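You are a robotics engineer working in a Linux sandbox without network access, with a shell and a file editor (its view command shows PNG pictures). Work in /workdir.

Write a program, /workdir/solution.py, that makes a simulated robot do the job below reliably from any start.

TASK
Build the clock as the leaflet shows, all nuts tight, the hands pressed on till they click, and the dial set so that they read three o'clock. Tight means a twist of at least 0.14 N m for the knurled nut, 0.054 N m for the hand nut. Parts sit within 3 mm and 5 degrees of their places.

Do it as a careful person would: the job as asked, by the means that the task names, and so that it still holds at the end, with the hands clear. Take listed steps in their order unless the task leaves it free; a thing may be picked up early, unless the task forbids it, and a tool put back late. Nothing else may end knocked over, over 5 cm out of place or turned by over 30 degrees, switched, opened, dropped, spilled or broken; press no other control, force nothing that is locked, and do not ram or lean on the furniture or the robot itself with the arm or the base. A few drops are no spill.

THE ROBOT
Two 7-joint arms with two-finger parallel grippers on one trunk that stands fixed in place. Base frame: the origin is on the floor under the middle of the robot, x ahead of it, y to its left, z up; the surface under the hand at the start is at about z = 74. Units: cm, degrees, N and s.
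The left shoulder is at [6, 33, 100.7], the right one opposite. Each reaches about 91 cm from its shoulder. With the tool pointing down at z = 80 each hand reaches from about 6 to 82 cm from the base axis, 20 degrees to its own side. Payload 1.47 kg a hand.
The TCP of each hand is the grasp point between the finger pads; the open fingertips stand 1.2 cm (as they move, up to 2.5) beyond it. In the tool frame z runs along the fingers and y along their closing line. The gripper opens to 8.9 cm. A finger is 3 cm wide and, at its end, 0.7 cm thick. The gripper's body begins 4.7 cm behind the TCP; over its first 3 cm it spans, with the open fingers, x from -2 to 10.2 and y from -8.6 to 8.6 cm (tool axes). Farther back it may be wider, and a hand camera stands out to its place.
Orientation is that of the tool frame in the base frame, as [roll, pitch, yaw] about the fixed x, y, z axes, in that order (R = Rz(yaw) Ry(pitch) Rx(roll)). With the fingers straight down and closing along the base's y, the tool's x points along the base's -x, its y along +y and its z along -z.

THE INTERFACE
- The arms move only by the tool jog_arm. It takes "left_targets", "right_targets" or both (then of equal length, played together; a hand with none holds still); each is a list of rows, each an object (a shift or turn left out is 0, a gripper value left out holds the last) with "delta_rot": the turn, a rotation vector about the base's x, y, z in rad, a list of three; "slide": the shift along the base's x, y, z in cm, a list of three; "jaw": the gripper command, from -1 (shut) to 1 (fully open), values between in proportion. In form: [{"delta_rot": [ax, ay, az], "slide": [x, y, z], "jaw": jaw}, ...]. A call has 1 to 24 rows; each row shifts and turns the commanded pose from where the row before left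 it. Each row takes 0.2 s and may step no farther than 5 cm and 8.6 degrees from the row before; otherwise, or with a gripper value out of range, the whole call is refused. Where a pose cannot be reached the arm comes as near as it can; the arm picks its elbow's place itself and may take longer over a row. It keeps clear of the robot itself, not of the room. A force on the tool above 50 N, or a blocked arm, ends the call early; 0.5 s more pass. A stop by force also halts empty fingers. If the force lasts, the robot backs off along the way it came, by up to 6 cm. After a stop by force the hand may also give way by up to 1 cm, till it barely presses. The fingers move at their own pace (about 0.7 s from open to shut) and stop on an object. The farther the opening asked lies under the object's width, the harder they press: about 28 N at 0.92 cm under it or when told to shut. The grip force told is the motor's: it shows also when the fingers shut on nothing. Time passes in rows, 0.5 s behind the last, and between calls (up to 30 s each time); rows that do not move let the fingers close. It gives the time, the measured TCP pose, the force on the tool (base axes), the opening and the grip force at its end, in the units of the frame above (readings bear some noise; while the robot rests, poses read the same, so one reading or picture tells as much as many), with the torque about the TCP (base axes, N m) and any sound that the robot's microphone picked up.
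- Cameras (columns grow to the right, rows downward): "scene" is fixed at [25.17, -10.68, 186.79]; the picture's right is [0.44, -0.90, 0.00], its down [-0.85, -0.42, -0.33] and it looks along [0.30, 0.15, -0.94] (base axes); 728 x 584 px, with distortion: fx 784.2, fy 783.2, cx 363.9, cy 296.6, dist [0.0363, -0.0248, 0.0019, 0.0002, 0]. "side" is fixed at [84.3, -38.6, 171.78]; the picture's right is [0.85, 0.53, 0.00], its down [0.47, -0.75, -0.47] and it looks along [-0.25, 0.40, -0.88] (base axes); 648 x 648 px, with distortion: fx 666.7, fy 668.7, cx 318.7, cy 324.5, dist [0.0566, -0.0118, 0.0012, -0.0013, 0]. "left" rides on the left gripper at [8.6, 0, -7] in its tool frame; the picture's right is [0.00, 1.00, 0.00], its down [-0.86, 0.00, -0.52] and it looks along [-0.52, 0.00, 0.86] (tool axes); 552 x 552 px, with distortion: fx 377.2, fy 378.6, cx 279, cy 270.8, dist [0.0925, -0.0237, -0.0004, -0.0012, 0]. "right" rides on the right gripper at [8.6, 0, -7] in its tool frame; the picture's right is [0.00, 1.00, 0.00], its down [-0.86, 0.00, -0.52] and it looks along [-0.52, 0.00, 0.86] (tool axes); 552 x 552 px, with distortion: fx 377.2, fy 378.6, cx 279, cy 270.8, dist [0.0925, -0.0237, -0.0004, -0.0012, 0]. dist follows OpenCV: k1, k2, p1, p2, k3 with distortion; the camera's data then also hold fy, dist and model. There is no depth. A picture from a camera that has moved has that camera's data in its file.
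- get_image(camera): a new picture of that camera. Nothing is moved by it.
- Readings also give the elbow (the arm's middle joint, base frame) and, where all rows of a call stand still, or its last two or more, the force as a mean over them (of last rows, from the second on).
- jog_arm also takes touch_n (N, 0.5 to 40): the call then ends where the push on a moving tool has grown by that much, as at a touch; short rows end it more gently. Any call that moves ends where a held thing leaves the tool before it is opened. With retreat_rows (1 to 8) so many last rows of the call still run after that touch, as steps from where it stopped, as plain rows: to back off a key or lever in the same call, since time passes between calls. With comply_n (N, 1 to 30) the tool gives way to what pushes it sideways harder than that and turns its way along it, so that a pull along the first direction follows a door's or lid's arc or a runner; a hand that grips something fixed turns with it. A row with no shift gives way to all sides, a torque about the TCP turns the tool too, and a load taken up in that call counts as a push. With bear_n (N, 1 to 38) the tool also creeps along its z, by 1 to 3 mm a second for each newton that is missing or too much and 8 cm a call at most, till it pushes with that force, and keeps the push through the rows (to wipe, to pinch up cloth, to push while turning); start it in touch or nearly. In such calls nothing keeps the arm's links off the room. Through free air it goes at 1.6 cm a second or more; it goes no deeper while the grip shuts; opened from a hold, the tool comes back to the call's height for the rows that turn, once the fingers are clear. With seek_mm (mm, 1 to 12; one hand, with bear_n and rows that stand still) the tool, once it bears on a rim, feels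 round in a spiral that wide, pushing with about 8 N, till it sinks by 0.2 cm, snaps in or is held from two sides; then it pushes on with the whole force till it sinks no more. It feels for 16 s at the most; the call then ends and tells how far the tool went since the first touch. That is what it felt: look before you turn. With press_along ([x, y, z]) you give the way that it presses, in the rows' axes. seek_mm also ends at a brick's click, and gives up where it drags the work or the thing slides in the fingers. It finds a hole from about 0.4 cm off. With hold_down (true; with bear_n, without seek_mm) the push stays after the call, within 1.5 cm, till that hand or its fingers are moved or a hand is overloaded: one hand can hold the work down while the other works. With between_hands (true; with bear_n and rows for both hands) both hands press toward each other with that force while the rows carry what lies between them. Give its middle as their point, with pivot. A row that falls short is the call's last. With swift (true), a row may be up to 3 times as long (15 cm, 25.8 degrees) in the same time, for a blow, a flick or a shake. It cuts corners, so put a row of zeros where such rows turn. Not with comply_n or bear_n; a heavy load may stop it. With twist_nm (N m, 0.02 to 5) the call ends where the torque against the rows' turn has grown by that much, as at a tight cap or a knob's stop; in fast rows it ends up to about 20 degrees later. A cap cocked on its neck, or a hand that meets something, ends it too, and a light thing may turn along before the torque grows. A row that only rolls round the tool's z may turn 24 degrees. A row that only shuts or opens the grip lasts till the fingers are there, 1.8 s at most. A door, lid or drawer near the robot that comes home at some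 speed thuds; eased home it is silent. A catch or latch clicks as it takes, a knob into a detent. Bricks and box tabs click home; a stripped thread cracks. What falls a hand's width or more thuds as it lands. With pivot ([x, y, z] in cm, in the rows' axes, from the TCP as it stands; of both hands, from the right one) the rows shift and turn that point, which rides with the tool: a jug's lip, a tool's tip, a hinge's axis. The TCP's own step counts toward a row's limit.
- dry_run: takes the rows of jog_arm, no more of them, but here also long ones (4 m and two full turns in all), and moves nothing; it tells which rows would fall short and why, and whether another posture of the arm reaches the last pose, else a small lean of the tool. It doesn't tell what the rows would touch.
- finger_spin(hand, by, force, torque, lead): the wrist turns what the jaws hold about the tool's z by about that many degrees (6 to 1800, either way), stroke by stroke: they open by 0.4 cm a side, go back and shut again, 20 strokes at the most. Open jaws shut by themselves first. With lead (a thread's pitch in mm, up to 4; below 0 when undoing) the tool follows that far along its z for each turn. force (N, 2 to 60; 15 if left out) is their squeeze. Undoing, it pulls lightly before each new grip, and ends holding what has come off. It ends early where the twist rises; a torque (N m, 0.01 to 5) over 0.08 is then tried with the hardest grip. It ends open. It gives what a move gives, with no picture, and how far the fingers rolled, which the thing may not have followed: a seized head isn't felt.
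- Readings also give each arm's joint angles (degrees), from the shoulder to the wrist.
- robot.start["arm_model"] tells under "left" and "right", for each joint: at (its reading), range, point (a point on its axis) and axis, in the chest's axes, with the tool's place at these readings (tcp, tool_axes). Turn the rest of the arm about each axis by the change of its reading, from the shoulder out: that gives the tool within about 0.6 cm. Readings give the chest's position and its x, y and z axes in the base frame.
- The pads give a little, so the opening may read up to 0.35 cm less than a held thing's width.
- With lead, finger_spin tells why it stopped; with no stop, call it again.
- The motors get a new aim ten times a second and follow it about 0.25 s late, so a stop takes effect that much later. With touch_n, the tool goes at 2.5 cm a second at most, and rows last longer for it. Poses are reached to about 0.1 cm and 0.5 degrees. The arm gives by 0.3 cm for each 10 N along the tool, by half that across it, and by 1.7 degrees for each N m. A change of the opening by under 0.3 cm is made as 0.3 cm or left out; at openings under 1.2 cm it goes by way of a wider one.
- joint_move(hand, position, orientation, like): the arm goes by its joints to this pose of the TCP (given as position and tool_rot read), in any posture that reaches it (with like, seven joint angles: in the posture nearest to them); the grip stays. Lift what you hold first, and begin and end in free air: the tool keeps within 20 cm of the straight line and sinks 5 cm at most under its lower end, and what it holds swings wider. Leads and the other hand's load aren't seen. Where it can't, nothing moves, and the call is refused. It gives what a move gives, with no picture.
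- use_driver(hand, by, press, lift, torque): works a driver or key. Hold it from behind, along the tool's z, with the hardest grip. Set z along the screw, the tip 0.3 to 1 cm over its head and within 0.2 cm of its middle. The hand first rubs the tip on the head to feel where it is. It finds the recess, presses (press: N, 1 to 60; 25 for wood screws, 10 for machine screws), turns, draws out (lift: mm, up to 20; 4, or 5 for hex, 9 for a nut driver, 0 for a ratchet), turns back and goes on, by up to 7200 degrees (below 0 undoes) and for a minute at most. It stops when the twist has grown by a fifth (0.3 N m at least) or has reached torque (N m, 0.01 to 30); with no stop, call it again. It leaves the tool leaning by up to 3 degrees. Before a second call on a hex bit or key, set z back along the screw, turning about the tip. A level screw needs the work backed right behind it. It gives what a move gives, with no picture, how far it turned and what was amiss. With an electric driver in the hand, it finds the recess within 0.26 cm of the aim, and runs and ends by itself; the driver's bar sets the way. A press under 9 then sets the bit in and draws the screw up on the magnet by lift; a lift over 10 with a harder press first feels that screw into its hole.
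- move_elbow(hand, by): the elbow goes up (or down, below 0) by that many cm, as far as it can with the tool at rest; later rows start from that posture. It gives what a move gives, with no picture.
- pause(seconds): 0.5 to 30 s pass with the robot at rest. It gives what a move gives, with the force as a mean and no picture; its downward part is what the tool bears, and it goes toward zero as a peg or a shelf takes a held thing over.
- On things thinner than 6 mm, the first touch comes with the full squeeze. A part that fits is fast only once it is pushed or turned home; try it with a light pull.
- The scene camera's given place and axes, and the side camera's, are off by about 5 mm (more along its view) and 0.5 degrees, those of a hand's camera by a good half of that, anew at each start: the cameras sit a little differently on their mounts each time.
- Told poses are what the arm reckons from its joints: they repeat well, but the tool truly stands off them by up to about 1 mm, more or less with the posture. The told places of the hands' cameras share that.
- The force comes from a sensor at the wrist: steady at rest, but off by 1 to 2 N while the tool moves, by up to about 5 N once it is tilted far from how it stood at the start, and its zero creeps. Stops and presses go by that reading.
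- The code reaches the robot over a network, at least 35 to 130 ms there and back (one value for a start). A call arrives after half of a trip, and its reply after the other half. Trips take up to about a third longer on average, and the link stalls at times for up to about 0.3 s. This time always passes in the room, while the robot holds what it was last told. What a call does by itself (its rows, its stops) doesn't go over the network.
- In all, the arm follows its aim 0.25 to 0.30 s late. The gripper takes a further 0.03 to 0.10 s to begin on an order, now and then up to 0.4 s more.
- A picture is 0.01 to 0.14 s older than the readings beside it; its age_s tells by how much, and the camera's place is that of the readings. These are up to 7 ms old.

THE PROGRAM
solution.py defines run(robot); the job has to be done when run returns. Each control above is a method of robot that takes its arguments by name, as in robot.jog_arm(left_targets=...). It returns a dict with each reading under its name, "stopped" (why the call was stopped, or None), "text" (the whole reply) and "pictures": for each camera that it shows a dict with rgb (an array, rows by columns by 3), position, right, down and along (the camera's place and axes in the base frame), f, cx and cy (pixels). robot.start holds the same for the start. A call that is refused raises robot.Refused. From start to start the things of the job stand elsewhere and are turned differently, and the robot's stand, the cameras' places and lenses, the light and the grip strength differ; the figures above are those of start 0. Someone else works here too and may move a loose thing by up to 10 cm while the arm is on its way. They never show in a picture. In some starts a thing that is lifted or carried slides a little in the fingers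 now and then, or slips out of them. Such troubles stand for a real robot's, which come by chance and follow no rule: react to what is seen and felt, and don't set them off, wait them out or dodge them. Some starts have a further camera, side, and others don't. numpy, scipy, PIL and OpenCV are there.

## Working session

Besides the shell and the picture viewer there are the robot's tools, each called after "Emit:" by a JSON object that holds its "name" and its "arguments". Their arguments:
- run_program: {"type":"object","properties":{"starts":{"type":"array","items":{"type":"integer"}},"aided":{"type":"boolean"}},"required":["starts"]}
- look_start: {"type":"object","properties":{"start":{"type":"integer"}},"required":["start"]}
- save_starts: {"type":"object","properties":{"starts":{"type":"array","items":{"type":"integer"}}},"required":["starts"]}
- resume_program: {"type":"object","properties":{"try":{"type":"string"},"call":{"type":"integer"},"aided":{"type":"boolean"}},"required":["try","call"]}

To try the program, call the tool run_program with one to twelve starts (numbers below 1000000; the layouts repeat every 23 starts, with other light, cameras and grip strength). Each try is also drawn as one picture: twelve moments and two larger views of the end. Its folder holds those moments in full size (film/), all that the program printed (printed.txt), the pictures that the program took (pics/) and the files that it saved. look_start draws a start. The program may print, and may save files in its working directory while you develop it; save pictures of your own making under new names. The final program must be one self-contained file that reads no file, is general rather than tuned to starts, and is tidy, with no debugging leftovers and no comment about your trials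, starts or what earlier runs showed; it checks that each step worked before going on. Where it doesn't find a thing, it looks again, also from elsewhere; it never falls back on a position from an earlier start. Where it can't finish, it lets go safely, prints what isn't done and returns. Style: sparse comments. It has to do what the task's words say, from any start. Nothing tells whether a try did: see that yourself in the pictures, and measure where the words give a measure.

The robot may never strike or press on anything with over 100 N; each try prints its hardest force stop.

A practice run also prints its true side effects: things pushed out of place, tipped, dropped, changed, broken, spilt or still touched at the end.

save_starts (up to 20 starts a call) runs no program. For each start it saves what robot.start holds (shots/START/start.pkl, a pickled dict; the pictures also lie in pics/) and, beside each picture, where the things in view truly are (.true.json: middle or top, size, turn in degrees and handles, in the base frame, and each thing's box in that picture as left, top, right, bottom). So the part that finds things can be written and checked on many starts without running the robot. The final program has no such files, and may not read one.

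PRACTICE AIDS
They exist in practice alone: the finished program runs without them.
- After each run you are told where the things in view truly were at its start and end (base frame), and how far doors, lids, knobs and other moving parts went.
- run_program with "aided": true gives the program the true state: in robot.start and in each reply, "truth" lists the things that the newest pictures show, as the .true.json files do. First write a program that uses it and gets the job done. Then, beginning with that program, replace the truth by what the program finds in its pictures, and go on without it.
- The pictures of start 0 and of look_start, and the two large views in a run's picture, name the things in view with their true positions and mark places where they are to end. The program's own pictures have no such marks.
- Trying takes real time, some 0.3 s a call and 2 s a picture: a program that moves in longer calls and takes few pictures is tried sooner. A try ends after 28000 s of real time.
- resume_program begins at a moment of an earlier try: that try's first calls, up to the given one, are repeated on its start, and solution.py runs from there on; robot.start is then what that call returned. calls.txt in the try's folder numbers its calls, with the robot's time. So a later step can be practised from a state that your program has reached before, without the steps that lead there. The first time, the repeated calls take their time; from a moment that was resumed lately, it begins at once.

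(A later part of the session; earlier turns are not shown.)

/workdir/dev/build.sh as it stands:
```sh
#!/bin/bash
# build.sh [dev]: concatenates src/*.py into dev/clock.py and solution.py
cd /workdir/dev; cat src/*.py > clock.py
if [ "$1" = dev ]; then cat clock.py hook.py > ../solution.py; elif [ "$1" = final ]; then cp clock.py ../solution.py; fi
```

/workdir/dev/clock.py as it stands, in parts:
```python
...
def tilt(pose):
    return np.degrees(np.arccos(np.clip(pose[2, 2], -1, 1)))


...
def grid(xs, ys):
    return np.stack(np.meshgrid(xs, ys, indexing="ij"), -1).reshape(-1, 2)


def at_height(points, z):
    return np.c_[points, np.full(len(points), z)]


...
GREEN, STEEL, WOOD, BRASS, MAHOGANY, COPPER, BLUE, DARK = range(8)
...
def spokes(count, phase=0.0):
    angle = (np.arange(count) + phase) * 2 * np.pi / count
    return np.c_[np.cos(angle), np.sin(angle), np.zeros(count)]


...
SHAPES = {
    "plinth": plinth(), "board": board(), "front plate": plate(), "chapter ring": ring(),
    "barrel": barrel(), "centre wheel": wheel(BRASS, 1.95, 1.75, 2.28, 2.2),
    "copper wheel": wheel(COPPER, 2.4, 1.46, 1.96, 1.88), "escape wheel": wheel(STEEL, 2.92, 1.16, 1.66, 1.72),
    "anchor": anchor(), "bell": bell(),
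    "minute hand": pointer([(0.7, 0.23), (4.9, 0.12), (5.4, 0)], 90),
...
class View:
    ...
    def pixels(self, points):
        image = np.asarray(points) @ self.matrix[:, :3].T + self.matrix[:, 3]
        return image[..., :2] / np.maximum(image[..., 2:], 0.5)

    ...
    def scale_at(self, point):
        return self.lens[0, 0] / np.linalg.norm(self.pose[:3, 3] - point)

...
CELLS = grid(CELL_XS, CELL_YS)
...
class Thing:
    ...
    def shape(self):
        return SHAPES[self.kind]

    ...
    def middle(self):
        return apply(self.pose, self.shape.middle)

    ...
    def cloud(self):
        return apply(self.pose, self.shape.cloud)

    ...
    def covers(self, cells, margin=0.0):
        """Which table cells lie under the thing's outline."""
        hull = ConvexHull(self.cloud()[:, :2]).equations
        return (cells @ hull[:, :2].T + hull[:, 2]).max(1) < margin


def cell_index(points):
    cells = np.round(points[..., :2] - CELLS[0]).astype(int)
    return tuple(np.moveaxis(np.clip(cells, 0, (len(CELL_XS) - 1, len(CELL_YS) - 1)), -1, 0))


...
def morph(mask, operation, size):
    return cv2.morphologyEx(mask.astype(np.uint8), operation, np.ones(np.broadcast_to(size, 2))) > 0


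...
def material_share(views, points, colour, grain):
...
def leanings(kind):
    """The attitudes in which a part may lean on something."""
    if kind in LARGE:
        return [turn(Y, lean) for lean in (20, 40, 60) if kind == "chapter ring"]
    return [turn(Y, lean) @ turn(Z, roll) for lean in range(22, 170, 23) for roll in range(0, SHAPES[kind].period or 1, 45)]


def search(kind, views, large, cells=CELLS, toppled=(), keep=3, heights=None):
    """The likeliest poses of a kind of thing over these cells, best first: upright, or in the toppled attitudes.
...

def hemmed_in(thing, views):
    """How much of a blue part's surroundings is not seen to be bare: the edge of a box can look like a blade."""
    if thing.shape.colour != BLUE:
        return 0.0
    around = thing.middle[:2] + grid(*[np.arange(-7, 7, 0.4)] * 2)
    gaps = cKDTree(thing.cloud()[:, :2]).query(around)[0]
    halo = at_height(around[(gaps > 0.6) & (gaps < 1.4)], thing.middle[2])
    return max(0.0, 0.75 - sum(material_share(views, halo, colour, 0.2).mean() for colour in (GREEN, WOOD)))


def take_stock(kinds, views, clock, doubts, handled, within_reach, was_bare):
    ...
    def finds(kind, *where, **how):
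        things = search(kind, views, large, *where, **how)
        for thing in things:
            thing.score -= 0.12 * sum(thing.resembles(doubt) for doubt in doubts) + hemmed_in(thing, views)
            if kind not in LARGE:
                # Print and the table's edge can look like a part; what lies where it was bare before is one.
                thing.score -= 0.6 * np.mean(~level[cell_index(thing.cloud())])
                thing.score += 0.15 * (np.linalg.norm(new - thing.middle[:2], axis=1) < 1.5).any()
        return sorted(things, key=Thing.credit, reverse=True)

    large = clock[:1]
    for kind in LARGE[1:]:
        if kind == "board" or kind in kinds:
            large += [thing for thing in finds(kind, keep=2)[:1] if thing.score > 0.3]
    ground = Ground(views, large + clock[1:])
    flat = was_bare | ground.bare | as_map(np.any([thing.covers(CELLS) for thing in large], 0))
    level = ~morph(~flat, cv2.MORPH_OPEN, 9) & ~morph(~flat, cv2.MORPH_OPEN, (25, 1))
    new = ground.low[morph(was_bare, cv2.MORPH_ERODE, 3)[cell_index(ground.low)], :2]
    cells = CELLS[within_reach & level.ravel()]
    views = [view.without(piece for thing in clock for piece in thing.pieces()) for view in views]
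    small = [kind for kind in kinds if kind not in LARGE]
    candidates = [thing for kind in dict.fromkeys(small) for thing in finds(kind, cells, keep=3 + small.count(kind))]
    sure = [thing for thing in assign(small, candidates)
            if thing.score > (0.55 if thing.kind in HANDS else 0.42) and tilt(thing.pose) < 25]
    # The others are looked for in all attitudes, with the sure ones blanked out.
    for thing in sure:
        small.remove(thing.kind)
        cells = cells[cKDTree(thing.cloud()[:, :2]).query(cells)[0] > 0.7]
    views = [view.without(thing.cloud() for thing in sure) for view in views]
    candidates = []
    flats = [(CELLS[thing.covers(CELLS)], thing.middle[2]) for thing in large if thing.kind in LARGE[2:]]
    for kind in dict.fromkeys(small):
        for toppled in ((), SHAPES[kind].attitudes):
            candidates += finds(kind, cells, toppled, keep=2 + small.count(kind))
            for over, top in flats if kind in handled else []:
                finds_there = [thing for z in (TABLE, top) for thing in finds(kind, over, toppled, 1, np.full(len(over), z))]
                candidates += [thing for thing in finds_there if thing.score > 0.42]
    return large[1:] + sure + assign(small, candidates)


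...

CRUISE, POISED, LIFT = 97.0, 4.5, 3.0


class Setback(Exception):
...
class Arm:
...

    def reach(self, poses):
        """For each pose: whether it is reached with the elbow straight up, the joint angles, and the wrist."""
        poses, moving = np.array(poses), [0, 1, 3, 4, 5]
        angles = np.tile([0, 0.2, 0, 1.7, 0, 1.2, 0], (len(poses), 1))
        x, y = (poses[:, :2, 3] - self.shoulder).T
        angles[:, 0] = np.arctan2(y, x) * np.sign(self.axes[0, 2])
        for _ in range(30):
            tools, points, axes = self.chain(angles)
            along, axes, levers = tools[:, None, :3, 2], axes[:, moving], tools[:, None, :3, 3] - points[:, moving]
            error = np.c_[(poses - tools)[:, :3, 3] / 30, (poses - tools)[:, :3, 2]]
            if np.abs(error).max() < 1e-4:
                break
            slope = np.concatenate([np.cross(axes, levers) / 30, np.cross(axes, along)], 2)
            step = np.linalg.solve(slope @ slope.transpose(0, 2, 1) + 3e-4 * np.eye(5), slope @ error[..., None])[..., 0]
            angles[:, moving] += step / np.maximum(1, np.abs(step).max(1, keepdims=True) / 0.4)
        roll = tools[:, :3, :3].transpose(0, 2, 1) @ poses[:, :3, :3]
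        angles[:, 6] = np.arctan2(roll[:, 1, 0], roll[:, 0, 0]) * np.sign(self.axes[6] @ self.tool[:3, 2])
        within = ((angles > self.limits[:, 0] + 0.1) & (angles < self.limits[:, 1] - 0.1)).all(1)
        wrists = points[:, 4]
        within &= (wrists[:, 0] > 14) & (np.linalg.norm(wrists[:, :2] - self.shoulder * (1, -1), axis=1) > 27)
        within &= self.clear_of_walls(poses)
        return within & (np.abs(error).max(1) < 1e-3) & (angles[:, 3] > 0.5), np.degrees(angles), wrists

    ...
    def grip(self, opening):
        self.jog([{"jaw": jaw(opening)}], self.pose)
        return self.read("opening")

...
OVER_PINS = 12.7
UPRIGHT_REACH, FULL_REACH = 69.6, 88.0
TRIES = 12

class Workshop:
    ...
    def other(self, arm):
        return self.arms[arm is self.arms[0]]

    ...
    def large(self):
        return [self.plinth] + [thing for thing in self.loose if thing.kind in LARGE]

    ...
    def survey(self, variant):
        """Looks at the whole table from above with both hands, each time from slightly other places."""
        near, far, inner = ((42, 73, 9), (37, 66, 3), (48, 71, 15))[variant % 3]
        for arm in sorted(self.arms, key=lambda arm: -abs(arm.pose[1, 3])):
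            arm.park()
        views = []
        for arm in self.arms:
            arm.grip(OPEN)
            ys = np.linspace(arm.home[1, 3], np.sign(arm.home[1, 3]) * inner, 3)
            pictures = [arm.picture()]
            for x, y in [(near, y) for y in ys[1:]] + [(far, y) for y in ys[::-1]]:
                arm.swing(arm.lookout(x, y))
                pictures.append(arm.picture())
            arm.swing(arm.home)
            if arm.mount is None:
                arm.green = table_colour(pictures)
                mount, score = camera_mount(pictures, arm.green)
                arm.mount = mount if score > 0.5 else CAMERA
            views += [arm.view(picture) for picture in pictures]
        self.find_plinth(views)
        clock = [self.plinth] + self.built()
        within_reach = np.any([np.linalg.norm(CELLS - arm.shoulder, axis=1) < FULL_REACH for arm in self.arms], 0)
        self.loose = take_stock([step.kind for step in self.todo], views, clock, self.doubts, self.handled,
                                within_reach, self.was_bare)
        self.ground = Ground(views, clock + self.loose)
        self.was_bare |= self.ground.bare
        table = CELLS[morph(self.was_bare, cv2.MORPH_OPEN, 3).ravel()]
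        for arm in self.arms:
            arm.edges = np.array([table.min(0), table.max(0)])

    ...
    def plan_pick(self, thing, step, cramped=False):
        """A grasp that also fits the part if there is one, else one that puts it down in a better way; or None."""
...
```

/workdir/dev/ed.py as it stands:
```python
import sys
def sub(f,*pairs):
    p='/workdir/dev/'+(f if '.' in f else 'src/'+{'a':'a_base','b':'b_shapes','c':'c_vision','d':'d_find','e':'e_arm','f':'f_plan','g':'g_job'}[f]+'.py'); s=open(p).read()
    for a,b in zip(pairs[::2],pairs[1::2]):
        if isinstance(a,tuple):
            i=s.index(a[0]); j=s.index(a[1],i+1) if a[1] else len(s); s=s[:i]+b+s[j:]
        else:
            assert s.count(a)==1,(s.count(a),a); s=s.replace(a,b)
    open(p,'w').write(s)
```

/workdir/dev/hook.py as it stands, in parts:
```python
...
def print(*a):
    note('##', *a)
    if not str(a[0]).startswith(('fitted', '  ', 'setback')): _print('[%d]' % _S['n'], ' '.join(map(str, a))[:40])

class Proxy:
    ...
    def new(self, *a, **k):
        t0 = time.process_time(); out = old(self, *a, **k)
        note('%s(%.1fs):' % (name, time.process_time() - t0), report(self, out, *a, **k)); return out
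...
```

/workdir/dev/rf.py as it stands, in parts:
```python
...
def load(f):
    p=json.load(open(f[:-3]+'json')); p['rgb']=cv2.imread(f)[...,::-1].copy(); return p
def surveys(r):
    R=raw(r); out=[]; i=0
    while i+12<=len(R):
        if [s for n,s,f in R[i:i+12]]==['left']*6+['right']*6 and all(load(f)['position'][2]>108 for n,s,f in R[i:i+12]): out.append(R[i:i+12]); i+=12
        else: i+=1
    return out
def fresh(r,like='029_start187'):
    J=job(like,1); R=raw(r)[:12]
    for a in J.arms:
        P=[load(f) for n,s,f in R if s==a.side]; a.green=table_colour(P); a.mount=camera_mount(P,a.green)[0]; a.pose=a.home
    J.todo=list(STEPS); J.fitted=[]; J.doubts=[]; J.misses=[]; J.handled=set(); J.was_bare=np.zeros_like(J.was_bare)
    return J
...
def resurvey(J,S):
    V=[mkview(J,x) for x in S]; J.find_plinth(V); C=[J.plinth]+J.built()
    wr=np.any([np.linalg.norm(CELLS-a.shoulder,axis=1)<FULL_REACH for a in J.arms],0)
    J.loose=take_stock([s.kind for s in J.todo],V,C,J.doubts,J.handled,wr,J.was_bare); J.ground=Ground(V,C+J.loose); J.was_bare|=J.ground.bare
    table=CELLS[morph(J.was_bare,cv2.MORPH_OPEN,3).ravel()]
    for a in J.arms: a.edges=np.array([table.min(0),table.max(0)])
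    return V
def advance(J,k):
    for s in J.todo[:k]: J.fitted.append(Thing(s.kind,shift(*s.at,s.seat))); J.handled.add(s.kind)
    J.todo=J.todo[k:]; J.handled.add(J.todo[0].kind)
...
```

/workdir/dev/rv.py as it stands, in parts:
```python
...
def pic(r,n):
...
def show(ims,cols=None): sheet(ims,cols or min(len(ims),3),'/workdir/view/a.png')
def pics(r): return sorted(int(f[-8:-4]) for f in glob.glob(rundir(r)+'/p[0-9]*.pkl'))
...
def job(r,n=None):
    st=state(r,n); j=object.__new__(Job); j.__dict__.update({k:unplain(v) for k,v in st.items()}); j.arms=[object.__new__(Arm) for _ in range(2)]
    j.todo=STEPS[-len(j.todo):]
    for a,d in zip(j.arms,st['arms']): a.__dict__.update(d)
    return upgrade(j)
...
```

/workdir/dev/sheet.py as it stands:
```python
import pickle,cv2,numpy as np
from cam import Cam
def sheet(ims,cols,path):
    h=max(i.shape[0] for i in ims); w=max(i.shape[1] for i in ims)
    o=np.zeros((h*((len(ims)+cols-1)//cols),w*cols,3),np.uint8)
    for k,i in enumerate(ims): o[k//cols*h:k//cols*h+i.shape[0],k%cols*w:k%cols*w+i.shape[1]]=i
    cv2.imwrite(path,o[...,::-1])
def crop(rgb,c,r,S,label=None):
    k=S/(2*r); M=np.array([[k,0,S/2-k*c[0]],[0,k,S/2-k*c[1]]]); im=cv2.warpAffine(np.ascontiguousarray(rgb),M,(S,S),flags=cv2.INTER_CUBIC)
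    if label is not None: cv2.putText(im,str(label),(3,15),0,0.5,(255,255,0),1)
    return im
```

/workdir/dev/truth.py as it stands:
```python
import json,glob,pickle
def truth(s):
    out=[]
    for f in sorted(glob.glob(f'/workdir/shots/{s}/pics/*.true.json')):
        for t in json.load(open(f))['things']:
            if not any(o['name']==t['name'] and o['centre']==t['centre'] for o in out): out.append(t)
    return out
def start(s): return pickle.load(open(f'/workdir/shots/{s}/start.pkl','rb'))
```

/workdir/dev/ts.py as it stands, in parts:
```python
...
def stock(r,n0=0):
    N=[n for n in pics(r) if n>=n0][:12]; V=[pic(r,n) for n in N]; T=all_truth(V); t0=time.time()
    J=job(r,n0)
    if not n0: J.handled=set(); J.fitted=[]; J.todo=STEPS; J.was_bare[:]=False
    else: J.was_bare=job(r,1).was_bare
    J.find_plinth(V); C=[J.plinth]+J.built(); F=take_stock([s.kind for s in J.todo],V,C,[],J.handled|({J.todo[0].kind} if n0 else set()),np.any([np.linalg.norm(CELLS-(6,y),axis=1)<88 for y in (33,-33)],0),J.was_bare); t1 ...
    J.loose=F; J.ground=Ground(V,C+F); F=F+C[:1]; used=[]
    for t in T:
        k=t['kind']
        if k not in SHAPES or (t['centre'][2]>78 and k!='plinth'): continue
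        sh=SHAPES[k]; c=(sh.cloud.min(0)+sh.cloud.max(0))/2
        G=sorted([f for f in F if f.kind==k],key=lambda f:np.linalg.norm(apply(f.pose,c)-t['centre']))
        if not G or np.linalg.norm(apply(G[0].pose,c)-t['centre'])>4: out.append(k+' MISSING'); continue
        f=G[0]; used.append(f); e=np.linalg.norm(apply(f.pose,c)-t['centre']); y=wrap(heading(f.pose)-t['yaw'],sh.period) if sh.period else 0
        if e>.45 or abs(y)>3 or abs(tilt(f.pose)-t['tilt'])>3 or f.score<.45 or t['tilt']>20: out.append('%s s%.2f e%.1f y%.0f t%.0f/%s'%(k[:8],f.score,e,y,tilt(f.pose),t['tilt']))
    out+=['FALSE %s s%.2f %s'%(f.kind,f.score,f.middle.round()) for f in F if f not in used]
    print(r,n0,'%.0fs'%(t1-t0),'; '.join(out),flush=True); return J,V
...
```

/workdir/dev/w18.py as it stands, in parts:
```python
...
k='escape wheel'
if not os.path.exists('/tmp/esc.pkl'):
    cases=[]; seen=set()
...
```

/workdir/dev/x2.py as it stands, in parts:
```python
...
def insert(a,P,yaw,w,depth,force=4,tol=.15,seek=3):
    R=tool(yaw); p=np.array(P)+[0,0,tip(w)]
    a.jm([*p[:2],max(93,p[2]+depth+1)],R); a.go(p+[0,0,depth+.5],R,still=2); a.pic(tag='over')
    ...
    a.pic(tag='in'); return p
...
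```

```bash
cd /workdir/dev; sed -i 's#/tmp/esc.pkl#/tmp/esc2.pkl#g' w18.py; rm -f /tmp/esc2.pkl; OMP_NUM_THREADS=1 python3 w18.py "[(.25,0),(.4,0),(.45,1),(.45,3),(.35,3)]"
```

```text
025_start92    66  | 0.41 t 67 e0.5 | 0.38 t 67 e0.5 | 0.38 t 67 e0.5 | 0.45 t 67 e0.5 | 0.45 t 67 e0.5
025_start95   131  | 0.34 t131 e0.4 | 0.34 t131 e0.4 | 0.38 t136 e0.3 | 0.42 t136 e0.3 | 0.40 t131 e0.4
025_start97    66  | 0.45 t 67 e0.2 | 0.41 t 67 e0.2 | 0.36 t 67 e0.2 | 0.50 t 67 e0.1 | 0.50 t 67 e0.1
025_start97    67  | 0.39 t 72 e0.3 | 0.35 t 67 e0.4 | 0.34 t 67 e0.4 | 0.39 t 67 e0.4 | 0.39 t 67 e0.4
026_start119   67  | 0.36 t 67 e0.4 | 0.37 t 67 e0.5 | 0.39 t 67 e0.5 | 0.47 t 67 e0.4 | 0.47 t 67 e0.4
026_start122   66  | 0.35 t 72 e0.3 | 0.36 t 67 e0.5 | 0.35 t 67 e0.5 | 0.44 t 62 e0.4 | 0.40 t 67 e0.4
026_start124   67  | 0.39 t 67 e0.2 | 0.39 t 63 e0.3 | 0.39 t 63 e0.4 | 0.43 t 63 e0.3 | 0.42 t 67 e0.2
026_start128   67  | 0.41 t 67 e0.4 | 0.35 t 67 e0.5 | 0.33 t 67 e0.5 | 0.42 t 67 e0.4 | 0.43 t 67 e0.4
026_start128   97  | 0.39 t 96 e0.2 | 0.39 t 95 e0.3 | 0.38 t 99 e0.2 | 0.44 t 94 e0.2 | 0.44 t 94 e0.2
026_start132   67  | 0.41 t 67 e0.4 | 0.37 t 67 e0.6 | 0.34 t 67 e0.6 | 0.46 t 67 e0.4 | 0.46 t 67 e0.4
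026_start136   67  | 0.47 t 67 e0.3 | 0.42 t 67 e0.3 | 0.44 t 67 e0.3 | 0.53 t 67 e0.3 | 0.53 t 67 e0.3
027_start154  132  | 0.14 t 43 e0.8 | 0.12 t 22 e0.2 | 0.17 t 46 e0.8 | 0.16 t 46 e0.8 | 0.16 t 44 e0.8
027_start154   66  | 0.36 t 72 e0.2 | 0.37 t111 e0.1 | 0.33 t 67 e0.3 | 0.41 t 67 e0.2 | 0.38 t 67 e0.2
210            67  | 0.35 t 65 e0.3 | 0.35 t 67 e0.3 | 0.31 t 73 e0.2 | 0.34 t 67 e0.3 | 0.35 t 67 e0.3
210            67  | 0.39 t 67 e0.3 | 0.37 t 64 e0.4 | 0.28 t 67 e0.3 | 0.34 t 62 e0.4 | 0.39 t 67 e0.2
210            67  | 0.35 t 65 e0.3 | 0.36 t 67 e0.3 | 0.32 t 74 e0.2 | 0.34 t 67 e0.3 | 0.34 t 67 e0.3
false           0  | 0.47 t 86 e0.8 | 0.50 t 82 e0.5 | 0.41 t 67 e0.7 | 0.47 t 83 e1.9 | 0.47 t 80 e1.9
false           0  | 0.35 t 53 e3.7 | 0.35 t 53 e3.7 | 0.37 t 14 e3.8 | 0.40 t108 e3.0 | 0.35 t 20 e3.4
false           0  | 0.45 t 90 e0.8 | 0.47 t 67 e0.2 | 0.35 t 67 e1.0 | 0.37 t 89 e0.8 | 0.37 t 89 e0.8
019_start60     0  | 0.60 t  0 e0.3 | 0.60 t  0 e0.3 | 0.59 t  0 e0.3 | 0.56 t  0 e0.3 | 0.56 t  0 e0.3
025_start100    0  | 0.50 t  0 e0.2 | 0.50 t  0 e0.2 | 0.50 t  0 e0.2 | 0.44 t  0 e0.2 | 0.44 t  0 e0.2
021_start78     0  | 0.66 t  0 e0.2 | 0.66 t  0 e0.2 | 0.65 t  0 e0.2 | 0.62 t  0 e0.2 | 0.62 t  0 e0.2
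025_start102    0  | 0.61 t  0 e0.2 | 0.60 t  0 e0.2 | 0.61 t  0 e0.2 | 0.56 t  0 e0.1 | 0.57 t  0 e0.1
024_start86     0  | 0.62 t  0 e0.2 | 0.62 t  0 e0.2 | 0.61 t  0 e0.2 | 0.54 t  0 e0.2 | 0.55 t  0 e0.2
024_start87     0  | 0.38 t  1 e0.1 | 0.36 t  0 e0.1 | 0.34 t  0 e0.1 | 0.32 t  0 e0.1 | 0.32 t  0 e0.1
024_start88     0  | 0.60 t  0 e0.0 | 0.60 t  0 e0.0 | 0.59 t  0 e0.0 | 0.54 t  0 e0.0 | 0.55 t  0 e0.0
024_start89     0  | 0.63 t  0 e0.2 | 0.61 t  0 e0.2 | 0.60 t  0 e0.2 | 0.54 t  0 e0.2 | 0.55 t  0 e0.1
025_start114    0  | 0.58 t  0 e0.2 | 0.58 t  0 e0.2 | 0.57 t  0 e0.2 | 0.51 t  0 e0.2 | 0.52 t  0 e0.2
```

```bash
cd /workdir/dev; cat > /tmp/e.py <<'EOF'
import sys; sys.path.insert(0,'/workdir/dev')
from ed import sub
sub('d','''def hemmed_in(thing, views):
    """How much of a blue part's surroundings is not seen to be bare: the edge of a box can look like a blade."""
    if thing.shape.colour != BLUE:
        return 0.0
    around = thing.middle[:2] + grid(*[np.arange(-7, 7, 0.4)] * 2)
    gaps = cKDTree(thing.cloud()[:, :2]).query(around)[0]
    halo = at_height(around[(gaps > 0.6) & (gaps < 1.4)], thing.middle[2])
    return max(0.0, 0.75 - sum(material_share(views, halo, colour, 0.2).mean() for colour in (GREEN, WOOD)))
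''','''def hemmed_in(thing, views, large):
    """How much a small part's surroundings speak against it: a box's edge can look like a blade, a card's like a hub."""
    around = thing.middle[:2] + grid(*[np.arange(-7, 7, 0.4)] * 2)
    gaps = cKDTree(thing.cloud()[:, :2]).query(around)[0]
    halo = at_height(around[(gaps > 0.6) & (gaps < 1.4)], thing.middle[2])
    if thing.shape.colour == BLUE:
        return max(0.0, 0.75 - sum(material_share(views, halo, colour, 0.2).mean() for colour in (GREEN, WOOD)))
    explained = np.any([other.covers(halo[:, :2], 0.5) for other in large], 0)
    return max(0.0, 0.6 * np.mean(material_share(views, halo, thing.shape.colour, 0.2) * ~explained) - 0.06)
''',
'''for doubt in doubts) + hemmed_in(thing, views)
''','''for doubt in doubts)
''',
'''                thing.score -= 0.6 * np.mean(~level[cell_index(thing.cloud())])
''','''                thing.score -= 0.6 * np.mean(~level[cell_index(thing.cloud())]) + hemmed_in(thing, views, large)
''',
'''    candidates = []
    flats =''','''    inland = morph(level, cv2.MORPH_ERODE, 7)[cell_index(cells)]
    candidates = []
    flats =''',
'''            candidates += finds(kind, cells, toppled, keep=2 + small.count(kind))
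''','''            candidates += finds(kind, cells[inland], toppled, keep=2 + small.count(kind))
            candidates += finds(kind, cells[~inland], toppled, keep=2)
''')
EOF
python3 /tmp/e.py; ./build.sh; cat > w19.py <<'EOF'
from rf import *
r='030_start210'; S=surveys(r); J=fresh(r); resurvey(J,S[0]); advance(J,3)
for i in (1,3,4):
    resurvey(J,S[i]); J.loose.sort(key=lambda t:t.score); t=[t for t in J.loose if t.kind=='escape wheel'][0]; p=J.plan_pick(t,J.todo[0]); print('%.2f'%t.score,t.middle,tilt(t.pose),p and (p.cost,p.direct,p.grip.width),[(x.kind,round(x.score,2)) for x in J.loose[:3]])
EOF
export OMP_NUM_THREADS=1; L="$(python3 -c "import json;print(' '.join(json.load(open('layruns.json')).values()))")"; M="$(python3 -c "
import pickle;s=set()
for r,n,k,a,c in pickle.load(open('/tmp/tops.pkl','rb')):
    if (r,k,a) not in s: s.add((r,k,a)); print('%s:%d'%(r,n))")"; echo $M > /tmp/M.txt; (python3 ts.py $L > /tmp/o1.txt 2>&1; python3 w19.py >> /tmp/o1.txt 2>&1; echo done >> /tmp/o1.txt) & (python3 ts.py $M > /tmp/o2.txt 2>&1; echo done >> /tmp/o2.txt) & sleep 570; cat /tmp/o1.txt
```

```text
025_start92 0 12s 
021_start73 0 12s 
025_start94 0 12s 
025_start97 0 13s 
015_start52 0 13s 
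025_start104 0 16s 
021_start70 0 25s minute hand MISSING; FALSE minute hand s0.30 [91. 51. 75.]
025_start95 0 16s FALSE knurled nut s0.33 [ 79. -41.  75.]
019_start53 0 14s 
017_start57 0 16s copper w s0.40 e0.1 y0 t65/64
019_start82 0 30s copper w s0.49 e0.2 y0 t59/59; anchor s0.50 e0.1 y0 t68/68; knurled  s0.59 e0.1 y0 t8/13
019_start60 0 23s anchor s0.47 e0.3 y1 t86/86
025_start100 0 14s 
021_start78 0 13s bell s0.75 e0.2 y0 t4/0
025_start102 0 13s 
024_start86 0 14s 
024_start87 0 39s escape w s0.38 e0.1 y0 t1/0; FALSE knurled nut s0.26 [ 34. -29.  75.]
024_start88 0 12s 
024_start89 0 13s 
024_start90 0 16s FALSE knurled nut s0.34 [ 44. -59.  75.]
025_start114 0 14s 
0.50 [77.86 34.17 75.75] 65.39521123317233 (np.float64(6.609831475833733), True, 1.2) [('knurled nut', np.float64(0.4)), ('board', 0.42), ('anchor', np.float64(0.47))]
0.54 [77.84 34.2  75.7 ] 66.96054978567113 (np.float64(6.6914881488915885), True, 1.2) [('knurled nut', np.float64(0.26)), ('board', 0.5), ('escape wheel', np.float64(0.54))]
0.50 [77.85 34.2  75.76] 65.03637712702267 (np.float64(6.602140988201745), True, 1.2) [('knurled nut', np.float64(0.41)), ('board', 0.42), ('anchor', np.float64(0.48))]
done
```

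```bash
sleep 30; cut -c1-260 /tmp/o2.txt
```

```text
025_start92 250 26s escape w s0.41 e0.2 y0 t67/66
025_start95 217 38s escape w s0.49 e0.2 y0 t131/131; FALSE knurled nut s0.27 [ 79. -37.  75.]
025_start97 113 40s centre w s0.61 e0.1 y0 t46/46; escape w s0.60 e0.2 y0 t67/66; knurled  s0.79 e0.3 y0 t12/0
025_start97 257 32s escape w s0.54 e0.1 y0 t70/67
025_start97 541 15s bell s0.56 e1.1 y0 t152/34
026_start118 945 17s bell s0.70 e0.2 y0 t165/165; board s0.44 e0.2 y-0 t0/0; knurled  s0.82 e0.1 y0 t0/180
026_start118 1128 15s bell s0.70 e0.2 y0 t180/180; knurled  s0.88 e0.1 y0 t0/180
026_start118 1272 17s bell s0.52 e0.7 y0 t116/90; knurled  s0.84 e0.1 y0 t0/180
026_start118 1888 5s bell MISSING; hand nut s0.69 e0.1 y0 t0/180; knurled nut MISSING
026_start119 448 35s escape wheel MISSING; FALSE escape wheel s0.42 [52. 67. 76.]
026_start119 1085 18s escape wheel MISSING; bell s0.70 e0.2 y0 t180/180; knurled nut MISSING; hour han s0.65 e0.3 y2 t7/0; FALSE knurled nut s0.27 [68. 27. 75.]
026_start122 296 32s escape w s0.50 e0.1 y0 t72/66
026_start124 265 34s escape w s0.43 e0.1 y0 t67/67
026_start128 273 43s escape w s0.57 e0.2 y0 t67/67; anchor s0.51 e0.3 y0 t68/68; knurled  s0.53 e0.1 y0 t0/13
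026_start128 341 43s escape wheel MISSING; anchor s0.55 e0.3 y-0 t70/68; knurled  s0.50 e0.2 y0 t0/13; FALSE escape wheel s0.31 [91. 19. 76.]
026_start128 1601 12s escape wheel MISSING; hand nut s0.56 e0.2 y0 t90/90
026_start132 395 33s escape w s0.56 e0.2 y0 t67/67
026_start132 666 10s hand nut s0.95 e0.2 y0 t0/180
026_start136 328 31s escape w s0.62 e0.0 y0 t67/67; FALSE knurled nut s0.36 [ 45. -59.  75.]
026_start136 1053 11s hand nut s0.49 e0.2 y0 t90/90
027_start138 832 12s hand nut s0.41 e0.2 y0 t90/90
027_start143 569 19s centre wheel MISSING; bell s0.52 e1.2 y0 t160/35; knurled nut MISSING; FALSE knurled nut s0.27 [ 66. -18.  75.]
027_start154 118 38s escape wheel MISSING; FALSE escape wheel s0.24 [ 71. -21.  76.]
027_start154 191 37s escape w s0.51 e0.2 y0 t72/66; board s0.45 e0.1 y0 t0/0
027_start154 911 12s hand nut s0.52 e0.1 y0 t90/90
done
```

```bash
cd /workdir/dev; cat > w20.py <<'EOF'
from rv import *
ims=[]
for r,n0,c in (('026_start119',448,[81.6,-12.1,75.4]),('026_start119',448,[52,67,75.7]),('026_start128',341,[48.1,-20.9,75.8]),('027_start154',118,[50.8,27.6,76.8])):
    V=[pic(r,n) for n in pics(r) if n>=n0][:12]; c=np.array(c)
    V=sorted(V,key=lambda v:np.abs(v.pixels(c)-(276,230)).max())
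    ims+=[crop(v.rgb,v.pixels(c),7*v.scale_at(c),300,r[4:]) for v in V[:2]]
show(ims,4)
EOF
OMP_NUM_THREADS=1 python3 w20.py; for r in 026_start119 026_start128 027_start154; do echo $r; awk '/=== escape/{f=1} /=== anchor/{f=0} f' ../runs/$r/trace.txt | grep -E '^(##|search_clock|track\(|   s.* escape)' | cut -c1-130 | head -24; done
```

```text
026_start119
track(0.0s): True s0.47 escape wheel at [74.86 32.33 74.  ] y0 t0 | err [-0.04 -0.07  0.  ] y0.0 true tilt 0 foot 74.0
track(0.1s): True s0.47 escape wheel at [74.85 32.32 74.  ] y0 t0 | err [-0.04 -0.08  0.  ] y0.0 true tilt 0 foot 74.0
## setback: TEST drop of the escape wheel
search_clock(2.6s): None
## setback: no escape wheel is to be seen
   s0.26 escape wheel at [ 83.25 -70.92  74.56] y-20 t70 | err [ -0.22 -58.21  -0.1 ] y0.0 true tilt 67 foot 72.4
search_clock(2.2s): None
## setback: the escape wheel cannot be grasped where it lies
   s0.30 escape wheel at [ 77.71 -70.41  74.2 ] y36 t20 | err [ -4.16 -58.96   0.77] y0.0 true tilt 67 foot 72.4
search_clock(2.2s): None
## setback: the escape wheel cannot be grasped where it lies
   s0.25 escape wheel at [28.66 67.95 74.5 ] y22 t58 | err [-47.85  34.79  -0.5 ] y0.0 true tilt 1 foot 74.0
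search_clock(2.5s): s0.26 escape wheel at [58.46 -5.6  77.41] y-129 t37 | err [-22.27   7.4    3.69] y0.0 true tilt 67 foot 72.4
track(0.1s): True s0.28 escape wheel at [58.47 -5.16 76.8 ] y-130 t29 | err [-22.35   7.61   3.23] y0.0 true tilt 67 foot 72.4
track(0.0s): True s0.28 escape wheel at [58.82 -5.04 76.66] y-129 t24 | err [-22.19   7.65   3.19] y0.0 true tilt 67 foot 72.4
## setback: the fingers missed the escape wheel
   s0.47 escape wheel at [ 79.84 -12.47  74.55] y6 t68 | err [ 0.14  0.07 -0.06] y0.0 true tilt 67 foot 72.4
search_clock(3.1s): s0.29 escape wheel at [58.15 -4.42 76.97] y18 t29 | err [-22.48   7.96   3.41] y0.0 true tilt 67 foot 72.4
track(0.2s): True s0.29 escape wheel at [ 79.64 -12.56  74.56] y7 t70 | err [-0.05  0.02 -0.11] y0.0 true tilt 67 foot 72.4
track(0.1s): True s0.30 escape wheel at [ 79.6  -12.57  74.56] y7 t70 | err [-0.09  0.01 -0.11] y0.0 true tilt 67 foot 72.4
## setback: no escape wheel is to be seen
search_clock(2.3s): s0.29 escape wheel at [58.09 -4.09 76.96] y15 t29 | err [13.91  0.63  3.4 ] y0.0 true tilt 67 foot 72.4
track(0.1s): False s0.32 escape wheel at [60.06 -3.97 76.55] y11 t0 | err [14.87  0.63  3.25] y0.0 true tilt 67 foot 72.4
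track(0.0s): True s0.30 escape wheel at [60.1  -3.99 76.59] y11 t0 | err [14.91  0.61  3.29] y0.0 true tilt 67 foot 72.4
026_start128
track(0.0s): True s0.53 escape wheel at [53.2   6.89 74.  ] y0 t0 | err [ 0.11 -0.01  0.  ] y0.0 true tilt 0 foot 74.0
track(0.1s): True s0.52 escape wheel at [53.22  6.9  74.  ] y0 t0 | err [ 0.12 -0.    0.  ] y0.0 true tilt 0 foot 74.0
## setback: TEST drop of the escape wheel
   s0.47 escape wheel at [56.93  6.85 74.54] y-37 t64 | err [0.23 0.1  0.06] y0.0 true tilt 67 foot 72.4
search_clock(3.1s): s0.32 escape wheel at [ 62.52 -14.83  77.01] y-125 t29 | err [  4.87 -19.6    3.46] y0.0 true tilt 67 foot 72.
track(0.2s): True s0.36 escape wheel at [56.52  6.84 74.57] y-35 t70 | err [-0.1   0.08 -0.1 ] y0.0 true tilt 67 foot 72.4
track(0.1s): True s0.41 escape wheel at [56.5   6.85 74.57] y-35 t70 | err [-0.12  0.08 -0.11] y0.0 true tilt 67 foot 72.4
track(0.0s): True s0.57 escape wheel at [42.15 -3.06 74.  ] y-29 t0 | err [ 0.06 -0.06  0.  ] y0.0 true tilt 0 foot 74.0
track(0.1s): True s0.56 escape wheel at [42.14 -3.08 74.  ] y-29 t0 | err [ 0.04 -0.08  0.  ] y0.0 true tilt 0 foot 74.0
## setback: the escape wheel slipped out of the fingers
search_clock(3.9s): s0.30 escape wheel at [ 65.21 -15.15  77.41] y-42 t38 | err [16.3   6.75  3.27] y0.0 true tilt 97 foot 73.8
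track(0.1s): True s0.31 escape wheel at [ 64.69 -15.    77.05] y-43 t30 | err [16.07  6.8   3.07] y0.0 true tilt 97 foot 73.8
track(0.1s): True s0.32 escape wheel at [ 64.72 -14.99  77.06] y-43 t30 | err [16.08  6.81  3.08] y0.0 true tilt 97 foot 73.8
## setback: the fingers missed the escape wheel
   s0.32 escape wheel at [ 48.24 -22.5   74.2 ] y0 t20 | err [-0.27 -1.03  0.38] y0.0 true tilt 97 foot 73.8
search_clock(3.9s): s0.34 escape wheel at [ 63.07 -15.13  76.92] y-107 t28 | err [15.21  6.71  2.98] y0.0 true tilt 97 foot 73.8
## setback: the escape wheel is not where it was seen
   s0.40 escape wheel at [ 49.16 -22.51  74.87] y-58 t76 | err [ 0.04  0.15 -0.4 ] y0.0 true tilt 97 foot 73.8
search_clock(4.2s): s0.31 escape wheel at [ 57.96 -11.45  76.89] y72 t24 | err [10.16 10.24  3.01] y0.0 true tilt 97 foot 73.8
## setback: the escape wheel is not where it was seen
   s0.25 escape wheel at [ 77.87 -70.09  74.  ] y0 t0 | err [ 29.77 -49.19   0.3 ] y0.0 true tilt 97 foot 73.8
search_clock(3.1s): s0.35 escape wheel at [ 62.97 -14.65  76.82] y-137 t21 | err [15.16  6.96  2.98] y0.0 true tilt 97 foot 73.8
track(0.0s): False s0.29 escape wheel at [ 63.58 -13.42  76.77] y-138 t0 | err [15.48  7.48  3.07] y0.0 true tilt 97 foot 73.8
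track(0.0s): True s0.32 escape wheel at [ 63.29 -13.74  76.81] y-138 t8 | err [15.37  7.37  3.09] y0.0 true tilt 97 foot 73.8
027_start154
track(0.2s): True s0.52 escape wheel at [50.46 22.6  75.  ] y0 t0 | err [0.06 0.   0.  ] y0.0 true tilt 0 foot 75.0
track(0.1s): True s0.53 escape wheel at [50.46 22.6  75.  ] y0 t0 | err [0.07 0.   0.  ] y0.0 true tilt 0 foot 75.0
## setback: the fingers missed the escape wheel
   s0.24 escape wheel at [ 69.93 -18.13  74.55] y106 t67 | err [ 20.04 -42.59  -1.72] y0.0 true tilt 0 foot 75.0
## setback: the escape wheel cannot be grasped where it lies
   s0.30 escape wheel at [49.49 28.2  78.21] y154 t131 | err [ 0.16 -0.02  0.04] y0.0 true tilt 132 foot 74.1
track(0.9s): True s0.46 escape wheel at [49.42 28.28 78.22] y151 t131 | err [0.07 0.04 0.04] y0.0 true tilt 132 foot 74.1
track(0.1s): True s0.48 escape wheel at [49.38 28.25 78.22] y152 t131 | err [0.04 0.03 0.04] y0.0 true tilt 132 foot 74.1
   s0.51 escape wheel at [35.65 -1.49 74.8 ] y-22 t72 | err [-0.16 -0.06  0.06] y0.0 true tilt 66 foot 72.9
track(0.8s): True s0.37 escape wheel at [35.75 -1.7  74.55] y-19 t67 | err [-0.06 -0.13 -0.03] y0.0 true tilt 66 foot 72.9
track(0.1s): True s0.38 escape wheel at [35.82 -1.43 74.55] y-22 t67 | err [-0.06 -0.01 -0.03] y0.0 true tilt 66 foot 72.9
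track(0.1s): True s0.60 escape wheel at [39.06  6.1  74.  ] y34 t0 | err [ 0.06 -0.    0.  ] y0.0 true tilt 0 foot 74.0
track(0.1s): True s0.58 escape wheel at [39.02  6.1  74.  ] y34 t0 | err [0.03 0.01 0.  ] y0.0 true tilt 0 foot 74.0
## fitted the escape wheel
```

View /workdir/view/a.png

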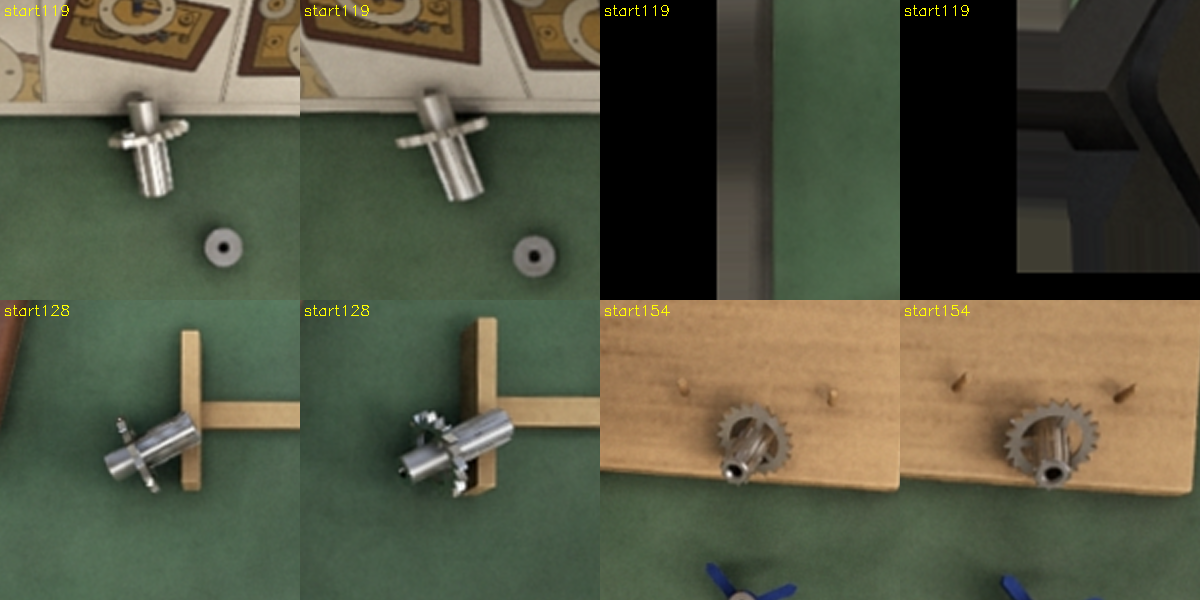

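```bash
cd /workdir/dev; cat > /tmp/e.py <<'EOF'
import sys; sys.path.insert(0,'/workdir/dev')
from ed import sub
sub('d','''                thing.score -= 0.6 * np.mean(~level[cell_index(thing.cloud())]) + hemmed_in(thing, views, large)
                thing.score += 0.15 * (np.linalg.norm(new - thing.middle[:2], axis=1) < 1.5).any()
''','''                thing.score -= 0.6 * np.mean(~level[cell_index(thing.cloud())])
                thing.score += 0.15 if new.query(thing.middle[:2])[0] < 1.5 else -hemmed_in(thing, views, large)
''',
'''    new = ground.low[morph(was_bare, cv2.MORPH_ERODE, 3)[cell_index(ground.low)], :2]
''','''    new = cKDTree(ground.low[morph(was_bare, cv2.MORPH_ERODE, 3)[cell_index(ground.low)], :2])
''',
'''    # The others are looked for in all attitudes, with the sure ones blanked out.
''','''    # The others are looked for in all attitudes, with the sure ones blanked out, and zone by zone lest edges outshine them.
''',
'''    inland = morph(level, cv2.MORPH_ERODE, 7)[cell_index(cells)]
''','''    fresh, inland = new.query(cells)[0] < 1.5, morph(level, cv2.MORPH_ERODE, 7)[cell_index(cells)]
''',
'''            candidates += finds(kind, cells[inland], toppled, keep=2 + small.count(kind))
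            candidates += finds(kind, cells[~inland], toppled, keep=2)
''','''            for zone in (fresh, inland & ~fresh, ~inland & ~fresh):
                candidates += finds(kind, cells[zone], toppled, keep=1 + small.count(kind))
''')
sub('g','''        within_reach = np.any([np.linalg.norm(CELLS - arm.shoulder, axis=1) < FULL_REACH for arm in self.arms], 0)
''','''        within_reach = np.any([arm.may_reach(CELLS) for arm in self.arms], 0)
''','UPRIGHT_REACH, FULL_REACH = 69.6, 88.0\n','')
sub('e','CRUISE, POISED, LIFT = 97.0, 4.5, 3.0\n','CRUISE, POISED, LIFT = 97.0, 4.5, 3.0\nUPRIGHT_REACH, FULL_REACH = 69.6, 88.0\n',
'''    def reach(self, poses):''','''    def may_reach(self, cells):
        inside = (cells < self.edges[1] - 3).all(1) & (cells[:, 1] > self.edges[0, 1] + 3)
        return inside & (np.linalg.norm(cells - self.shoulder, axis=1) < FULL_REACH)

    def reach(self, poses):''')
EOF
python3 /tmp/e.py; ./build.sh
sed -i 's/np.any(\[np.linalg.norm(CELLS-a.shoulder,axis=1)<FULL_REACH for a in J.arms\],0)/np.any([a.may_reach(CELLS) for a in J.arms],0)/' rf.py
sed -i 's/np.any(\[np.linalg.norm(CELLS-(6,y),axis=1)<88 for y in (33,-33)\],0)/np.any([a.may_reach(CELLS) for a in J.arms],0)/; s/J.was_bare\[:\]=False$/J.was_bare[:]=False; J.arms[0].edges=J.arms[1].edges=CELLS[[0,-1]]/' ts.py; grep -c may_reach ts.py rf.py
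export OMP_NUM_THREADS=1; set -- $(cat /tmp/M.txt); (python3 ts.py ${@:1:11} > /tmp/o1.txt 2>&1; python3 w19.py >> /tmp/o1.txt 2>&1; echo done >> /tmp/o1.txt) & python3 ts.py ${@:12} > /tmp/o2.txt 2>&1; wait; cut -c1-200 /tmp/o1.txt /tmp/o2.txt | sed 's/np.float64//g'
```

```text
ts.py:1
rf.py:1
025_start92 250 32s escape w s0.41 e0.2 y0 t67/66
025_start95 217 46s escape w s0.49 e0.2 y0 t131/131; FALSE knurled nut s0.27 [ 79. -37.  75.]
025_start97 113 43s centre w s0.61 e0.1 y0 t46/46; escape w s0.60 e0.2 y0 t67/66; knurled  s0.79 e0.3 y0 t12/0
025_start97 257 33s escape w s0.54 e0.1 y0 t70/67
025_start97 541 18s bell s0.56 e1.1 y0 t152/34
026_start118 945 19s bell s0.70 e0.2 y0 t165/165; board s0.44 e0.2 y-0 t0/0; knurled  s0.82 e0.1 y0 t0/180
026_start118 1128 17s bell s0.70 e0.2 y0 t180/180; knurled  s0.88 e0.1 y0 t0/180
026_start118 1272 20s bell s0.52 e0.7 y0 t116/90; knurled  s0.84 e0.1 y0 t0/180
026_start118 1888 5s bell MISSING; hand nut s0.69 e0.1 y0 t0/180; knurled nut MISSING
026_start119 448 36s escape w s0.50 e0.1 y0 t67/67
026_start119 1085 20s escape wheel MISSING; bell s0.70 e0.2 y0 t180/180; knurled nut MISSING; hour han s0.65 e0.3 y2 t7/0; FALSE knurled nut s0.27 [68. 27. 75.]
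0.50 [77.86 34.17 75.75] 65.39521123317233 ((6.609831475833733), True, 1.2) [('knurled nut', (0.4)), ('board', 0.42), ('anchor', (0.47))]
0.54 [77.84 34.2  75.7 ] 66.96054978567113 ((6.6914881488915885), True, 1.2) [('knurled nut', (0.27)), ('board', 0.5), ('escape wheel', (0.54))]
0.50 [77.85 34.2  75.76] 65.03637712702267 ((6.602140988201745), True, 1.2) [('knurled nut', (0.41)), ('board', 0.42), ('anchor', (0.48))]
done
026_start122 296 38s escape w s0.50 e0.1 y0 t72/66
026_start124 265 42s escape w s0.43 e0.1 y0 t67/67
026_start128 273 46s escape w s0.57 e0.2 y0 t67/67; anchor s0.51 e0.3 y0 t68/68; knurled  s0.53 e0.1 y0 t0/13
026_start128 341 46s escape wheel MISSING; anchor s0.55 e0.3 y-0 t70/68; knurled  s0.50 e0.2 y0 t0/13; FALSE escape wheel s0.28 [ 90. -28.  76.]
026_start128 1601 13s escape wheel MISSING; hand nut s0.56 e0.2 y0 t90/90
026_start132 395 34s escape w s0.56 e0.2 y0 t67/67
026_start132 666 12s hand nut s0.95 e0.2 y0 t0/180
026_start136 328 32s escape w s0.62 e0.0 y0 t67/67; FALSE knurled nut s0.31 [ 45. -51.  75.]
026_start136 1053 11s hand nut s0.49 e0.2 y0 t90/90
027_start138 832 11s hand nut s0.41 e0.2 y0 t90/90
027_start143 569 19s centre wheel MISSING; bell s0.52 e1.2 y0 t160/35; knurled nut MISSING
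027_start154 118 37s escape wheel MISSING; FALSE escape wheel s0.24 [ 71. -21.  76.]
027_start154 191 39s escape w s0.53 e0.7 y0 t92/66; board s0.45 e0.1 y0 t0/0
027_start154 911 12s hand nut s0.52 e0.1 y0 t90/90
```

```bash
cd /workdir/dev; cat > w21.py <<'EOF'
from rv import *
k='escape wheel'; sh=SHAPES[k]; ims=[]
for r,n0,c in (('026_start128',341,[48.1,-20.9,75.8]),('027_start154',118,[50.8,27.6,76.8]),('027_start154',191,[37.6,-2.3,75.4])):
    V=[pic(r,n) for n in pics(r) if n>=n0][:12]; c=np.array(c); J=job(r,n0); cells=CELLS[np.linalg.norm(CELLS-c[:2],axis=1)<3]
    for name,att in (('rest',sh.attitudes),('lean',leanings(k))):
        F=search(k,V,J.large(),cells,att,2); print(r,name,['%.2f %s t%.0f h%.2f'%(f.score,f.middle,tilt(f.pose),hemmed_in(f,V,J.large())) for f in F])
    print(material_share(V,c+spokes(6)*.7,STEEL,.5))
EOF
OMP_NUM_THREADS=1 python3 w21.py
```

```text
026_start128 rest ['0.40 [ 47.79 -20.16  75.71] t91 h0.00', '0.39 [ 47.83 -20.23  75.71] t96 h0.00']
026_start128 lean ['0.40 [ 47.84 -20.13  75.72] t91 h0.00', '0.26 [ 48.62 -21.68  75.74] t83 h0.00']
[0.78 0.62 0.86 0.55 0.62 0.85]
027_start154 rest ['0.29 [51.56 27.39 76.29] t131 h0.00', '0.08 [50.54 26.98 76.74] t34 h0.00']
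027_start154 lean ['0.29 [51.55 27.39 76.29] t131 h0.00', '0.21 [50.32 27.74 77.47] t46 h0.00']
[0.59 0.5  0.6  0.62 0.57 0.59]
027_start154 rest ['0.38 [37.78 -2.43 75.72] t92 h0.00', '0.36 [38.14 -2.7  75.72] t72 h0.00']
027_start154 lean ['0.36 [38.09 -2.73 75.73] t73 h0.00', '0.37 [37.72 -2.41 75.71] t94 h0.00']
[0.67 0.53 0.72 0.68 0.55 0.79]
```

```bash
cd /workdir/dev; cat > w22.py <<'EOF'
from rv import *
import clock,ts
old=clock.search
def search(kind,views,large,cells=CELLS,toppled=(),keep=3,heights=None):
    F=old(kind,views,large,cells,toppled,keep,heights)
    if kind=='escape wheel' and heights is None: print(len(cells),int((np.linalg.norm(cells-c,axis=1)<2).sum()),bool(len(toppled)),['%.2f %s t%.0f'%(f.score,f.middle[:2].round(),tilt(f.pose)) for f in F])
    return F
clock.search=search
c=np.array([48,-20.5]); ts.stock('026_start128',341)
c=np.array([51.3,27.4]); ts.stock('027_start154',118)
EOF
OMP_NUM_THREADS=1 python3 w22.py
```

```text
8103 12 False ['0.18 [85. 49.] t10', '0.16 [86. 47.] t0', '0.12 [67. 20.] t0', '0.08 [ 48. -21.] t0']
4 0 False []
7622 12 False ['0.08 [ 48. -21.] t0']
386 0 False ['0.18 [85. 49.] t10', '0.16 [86. 47.] t0']
4 0 True []
7622 12 True ['0.55 [39.  9.] t78', '0.38 [40. 10.] t102']
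386 0 True ['0.53 [ 90. -28.] t73', '0.40 [78.  0.] t82']
026_start128 341 47s escape wheel MISSING; anchor s0.55 e0.3 y-0 t70/68; knurled  s0.50 e0.2 y0 t0/13; FALSE escape wheel s0.28 [ 90. -28.  76.]
7956 13 False ['0.31 [44. 28.] t0', '0.15 [35. 29.] t15', '0.13 [ 33. -25.] t0', '0.09 [ 64. -16.] t0']
8 0 False []
7264 13 False ['0.13 [ 33. -25.] t0', '0.09 [ 64. -16.] t0']
579 0 False []
8 0 True []
7264 13 True ['0.24 [ 71. -21.] t67', '0.29 [52. 27.] t131']
579 0 True ['0.30 [ 81. -17.] t57', '0.24 [ 86. -65.] t67']
027_start154 118 37s escape wheel MISSING; FALSE escape wheel s0.24 [ 71. -21.  76.]
```

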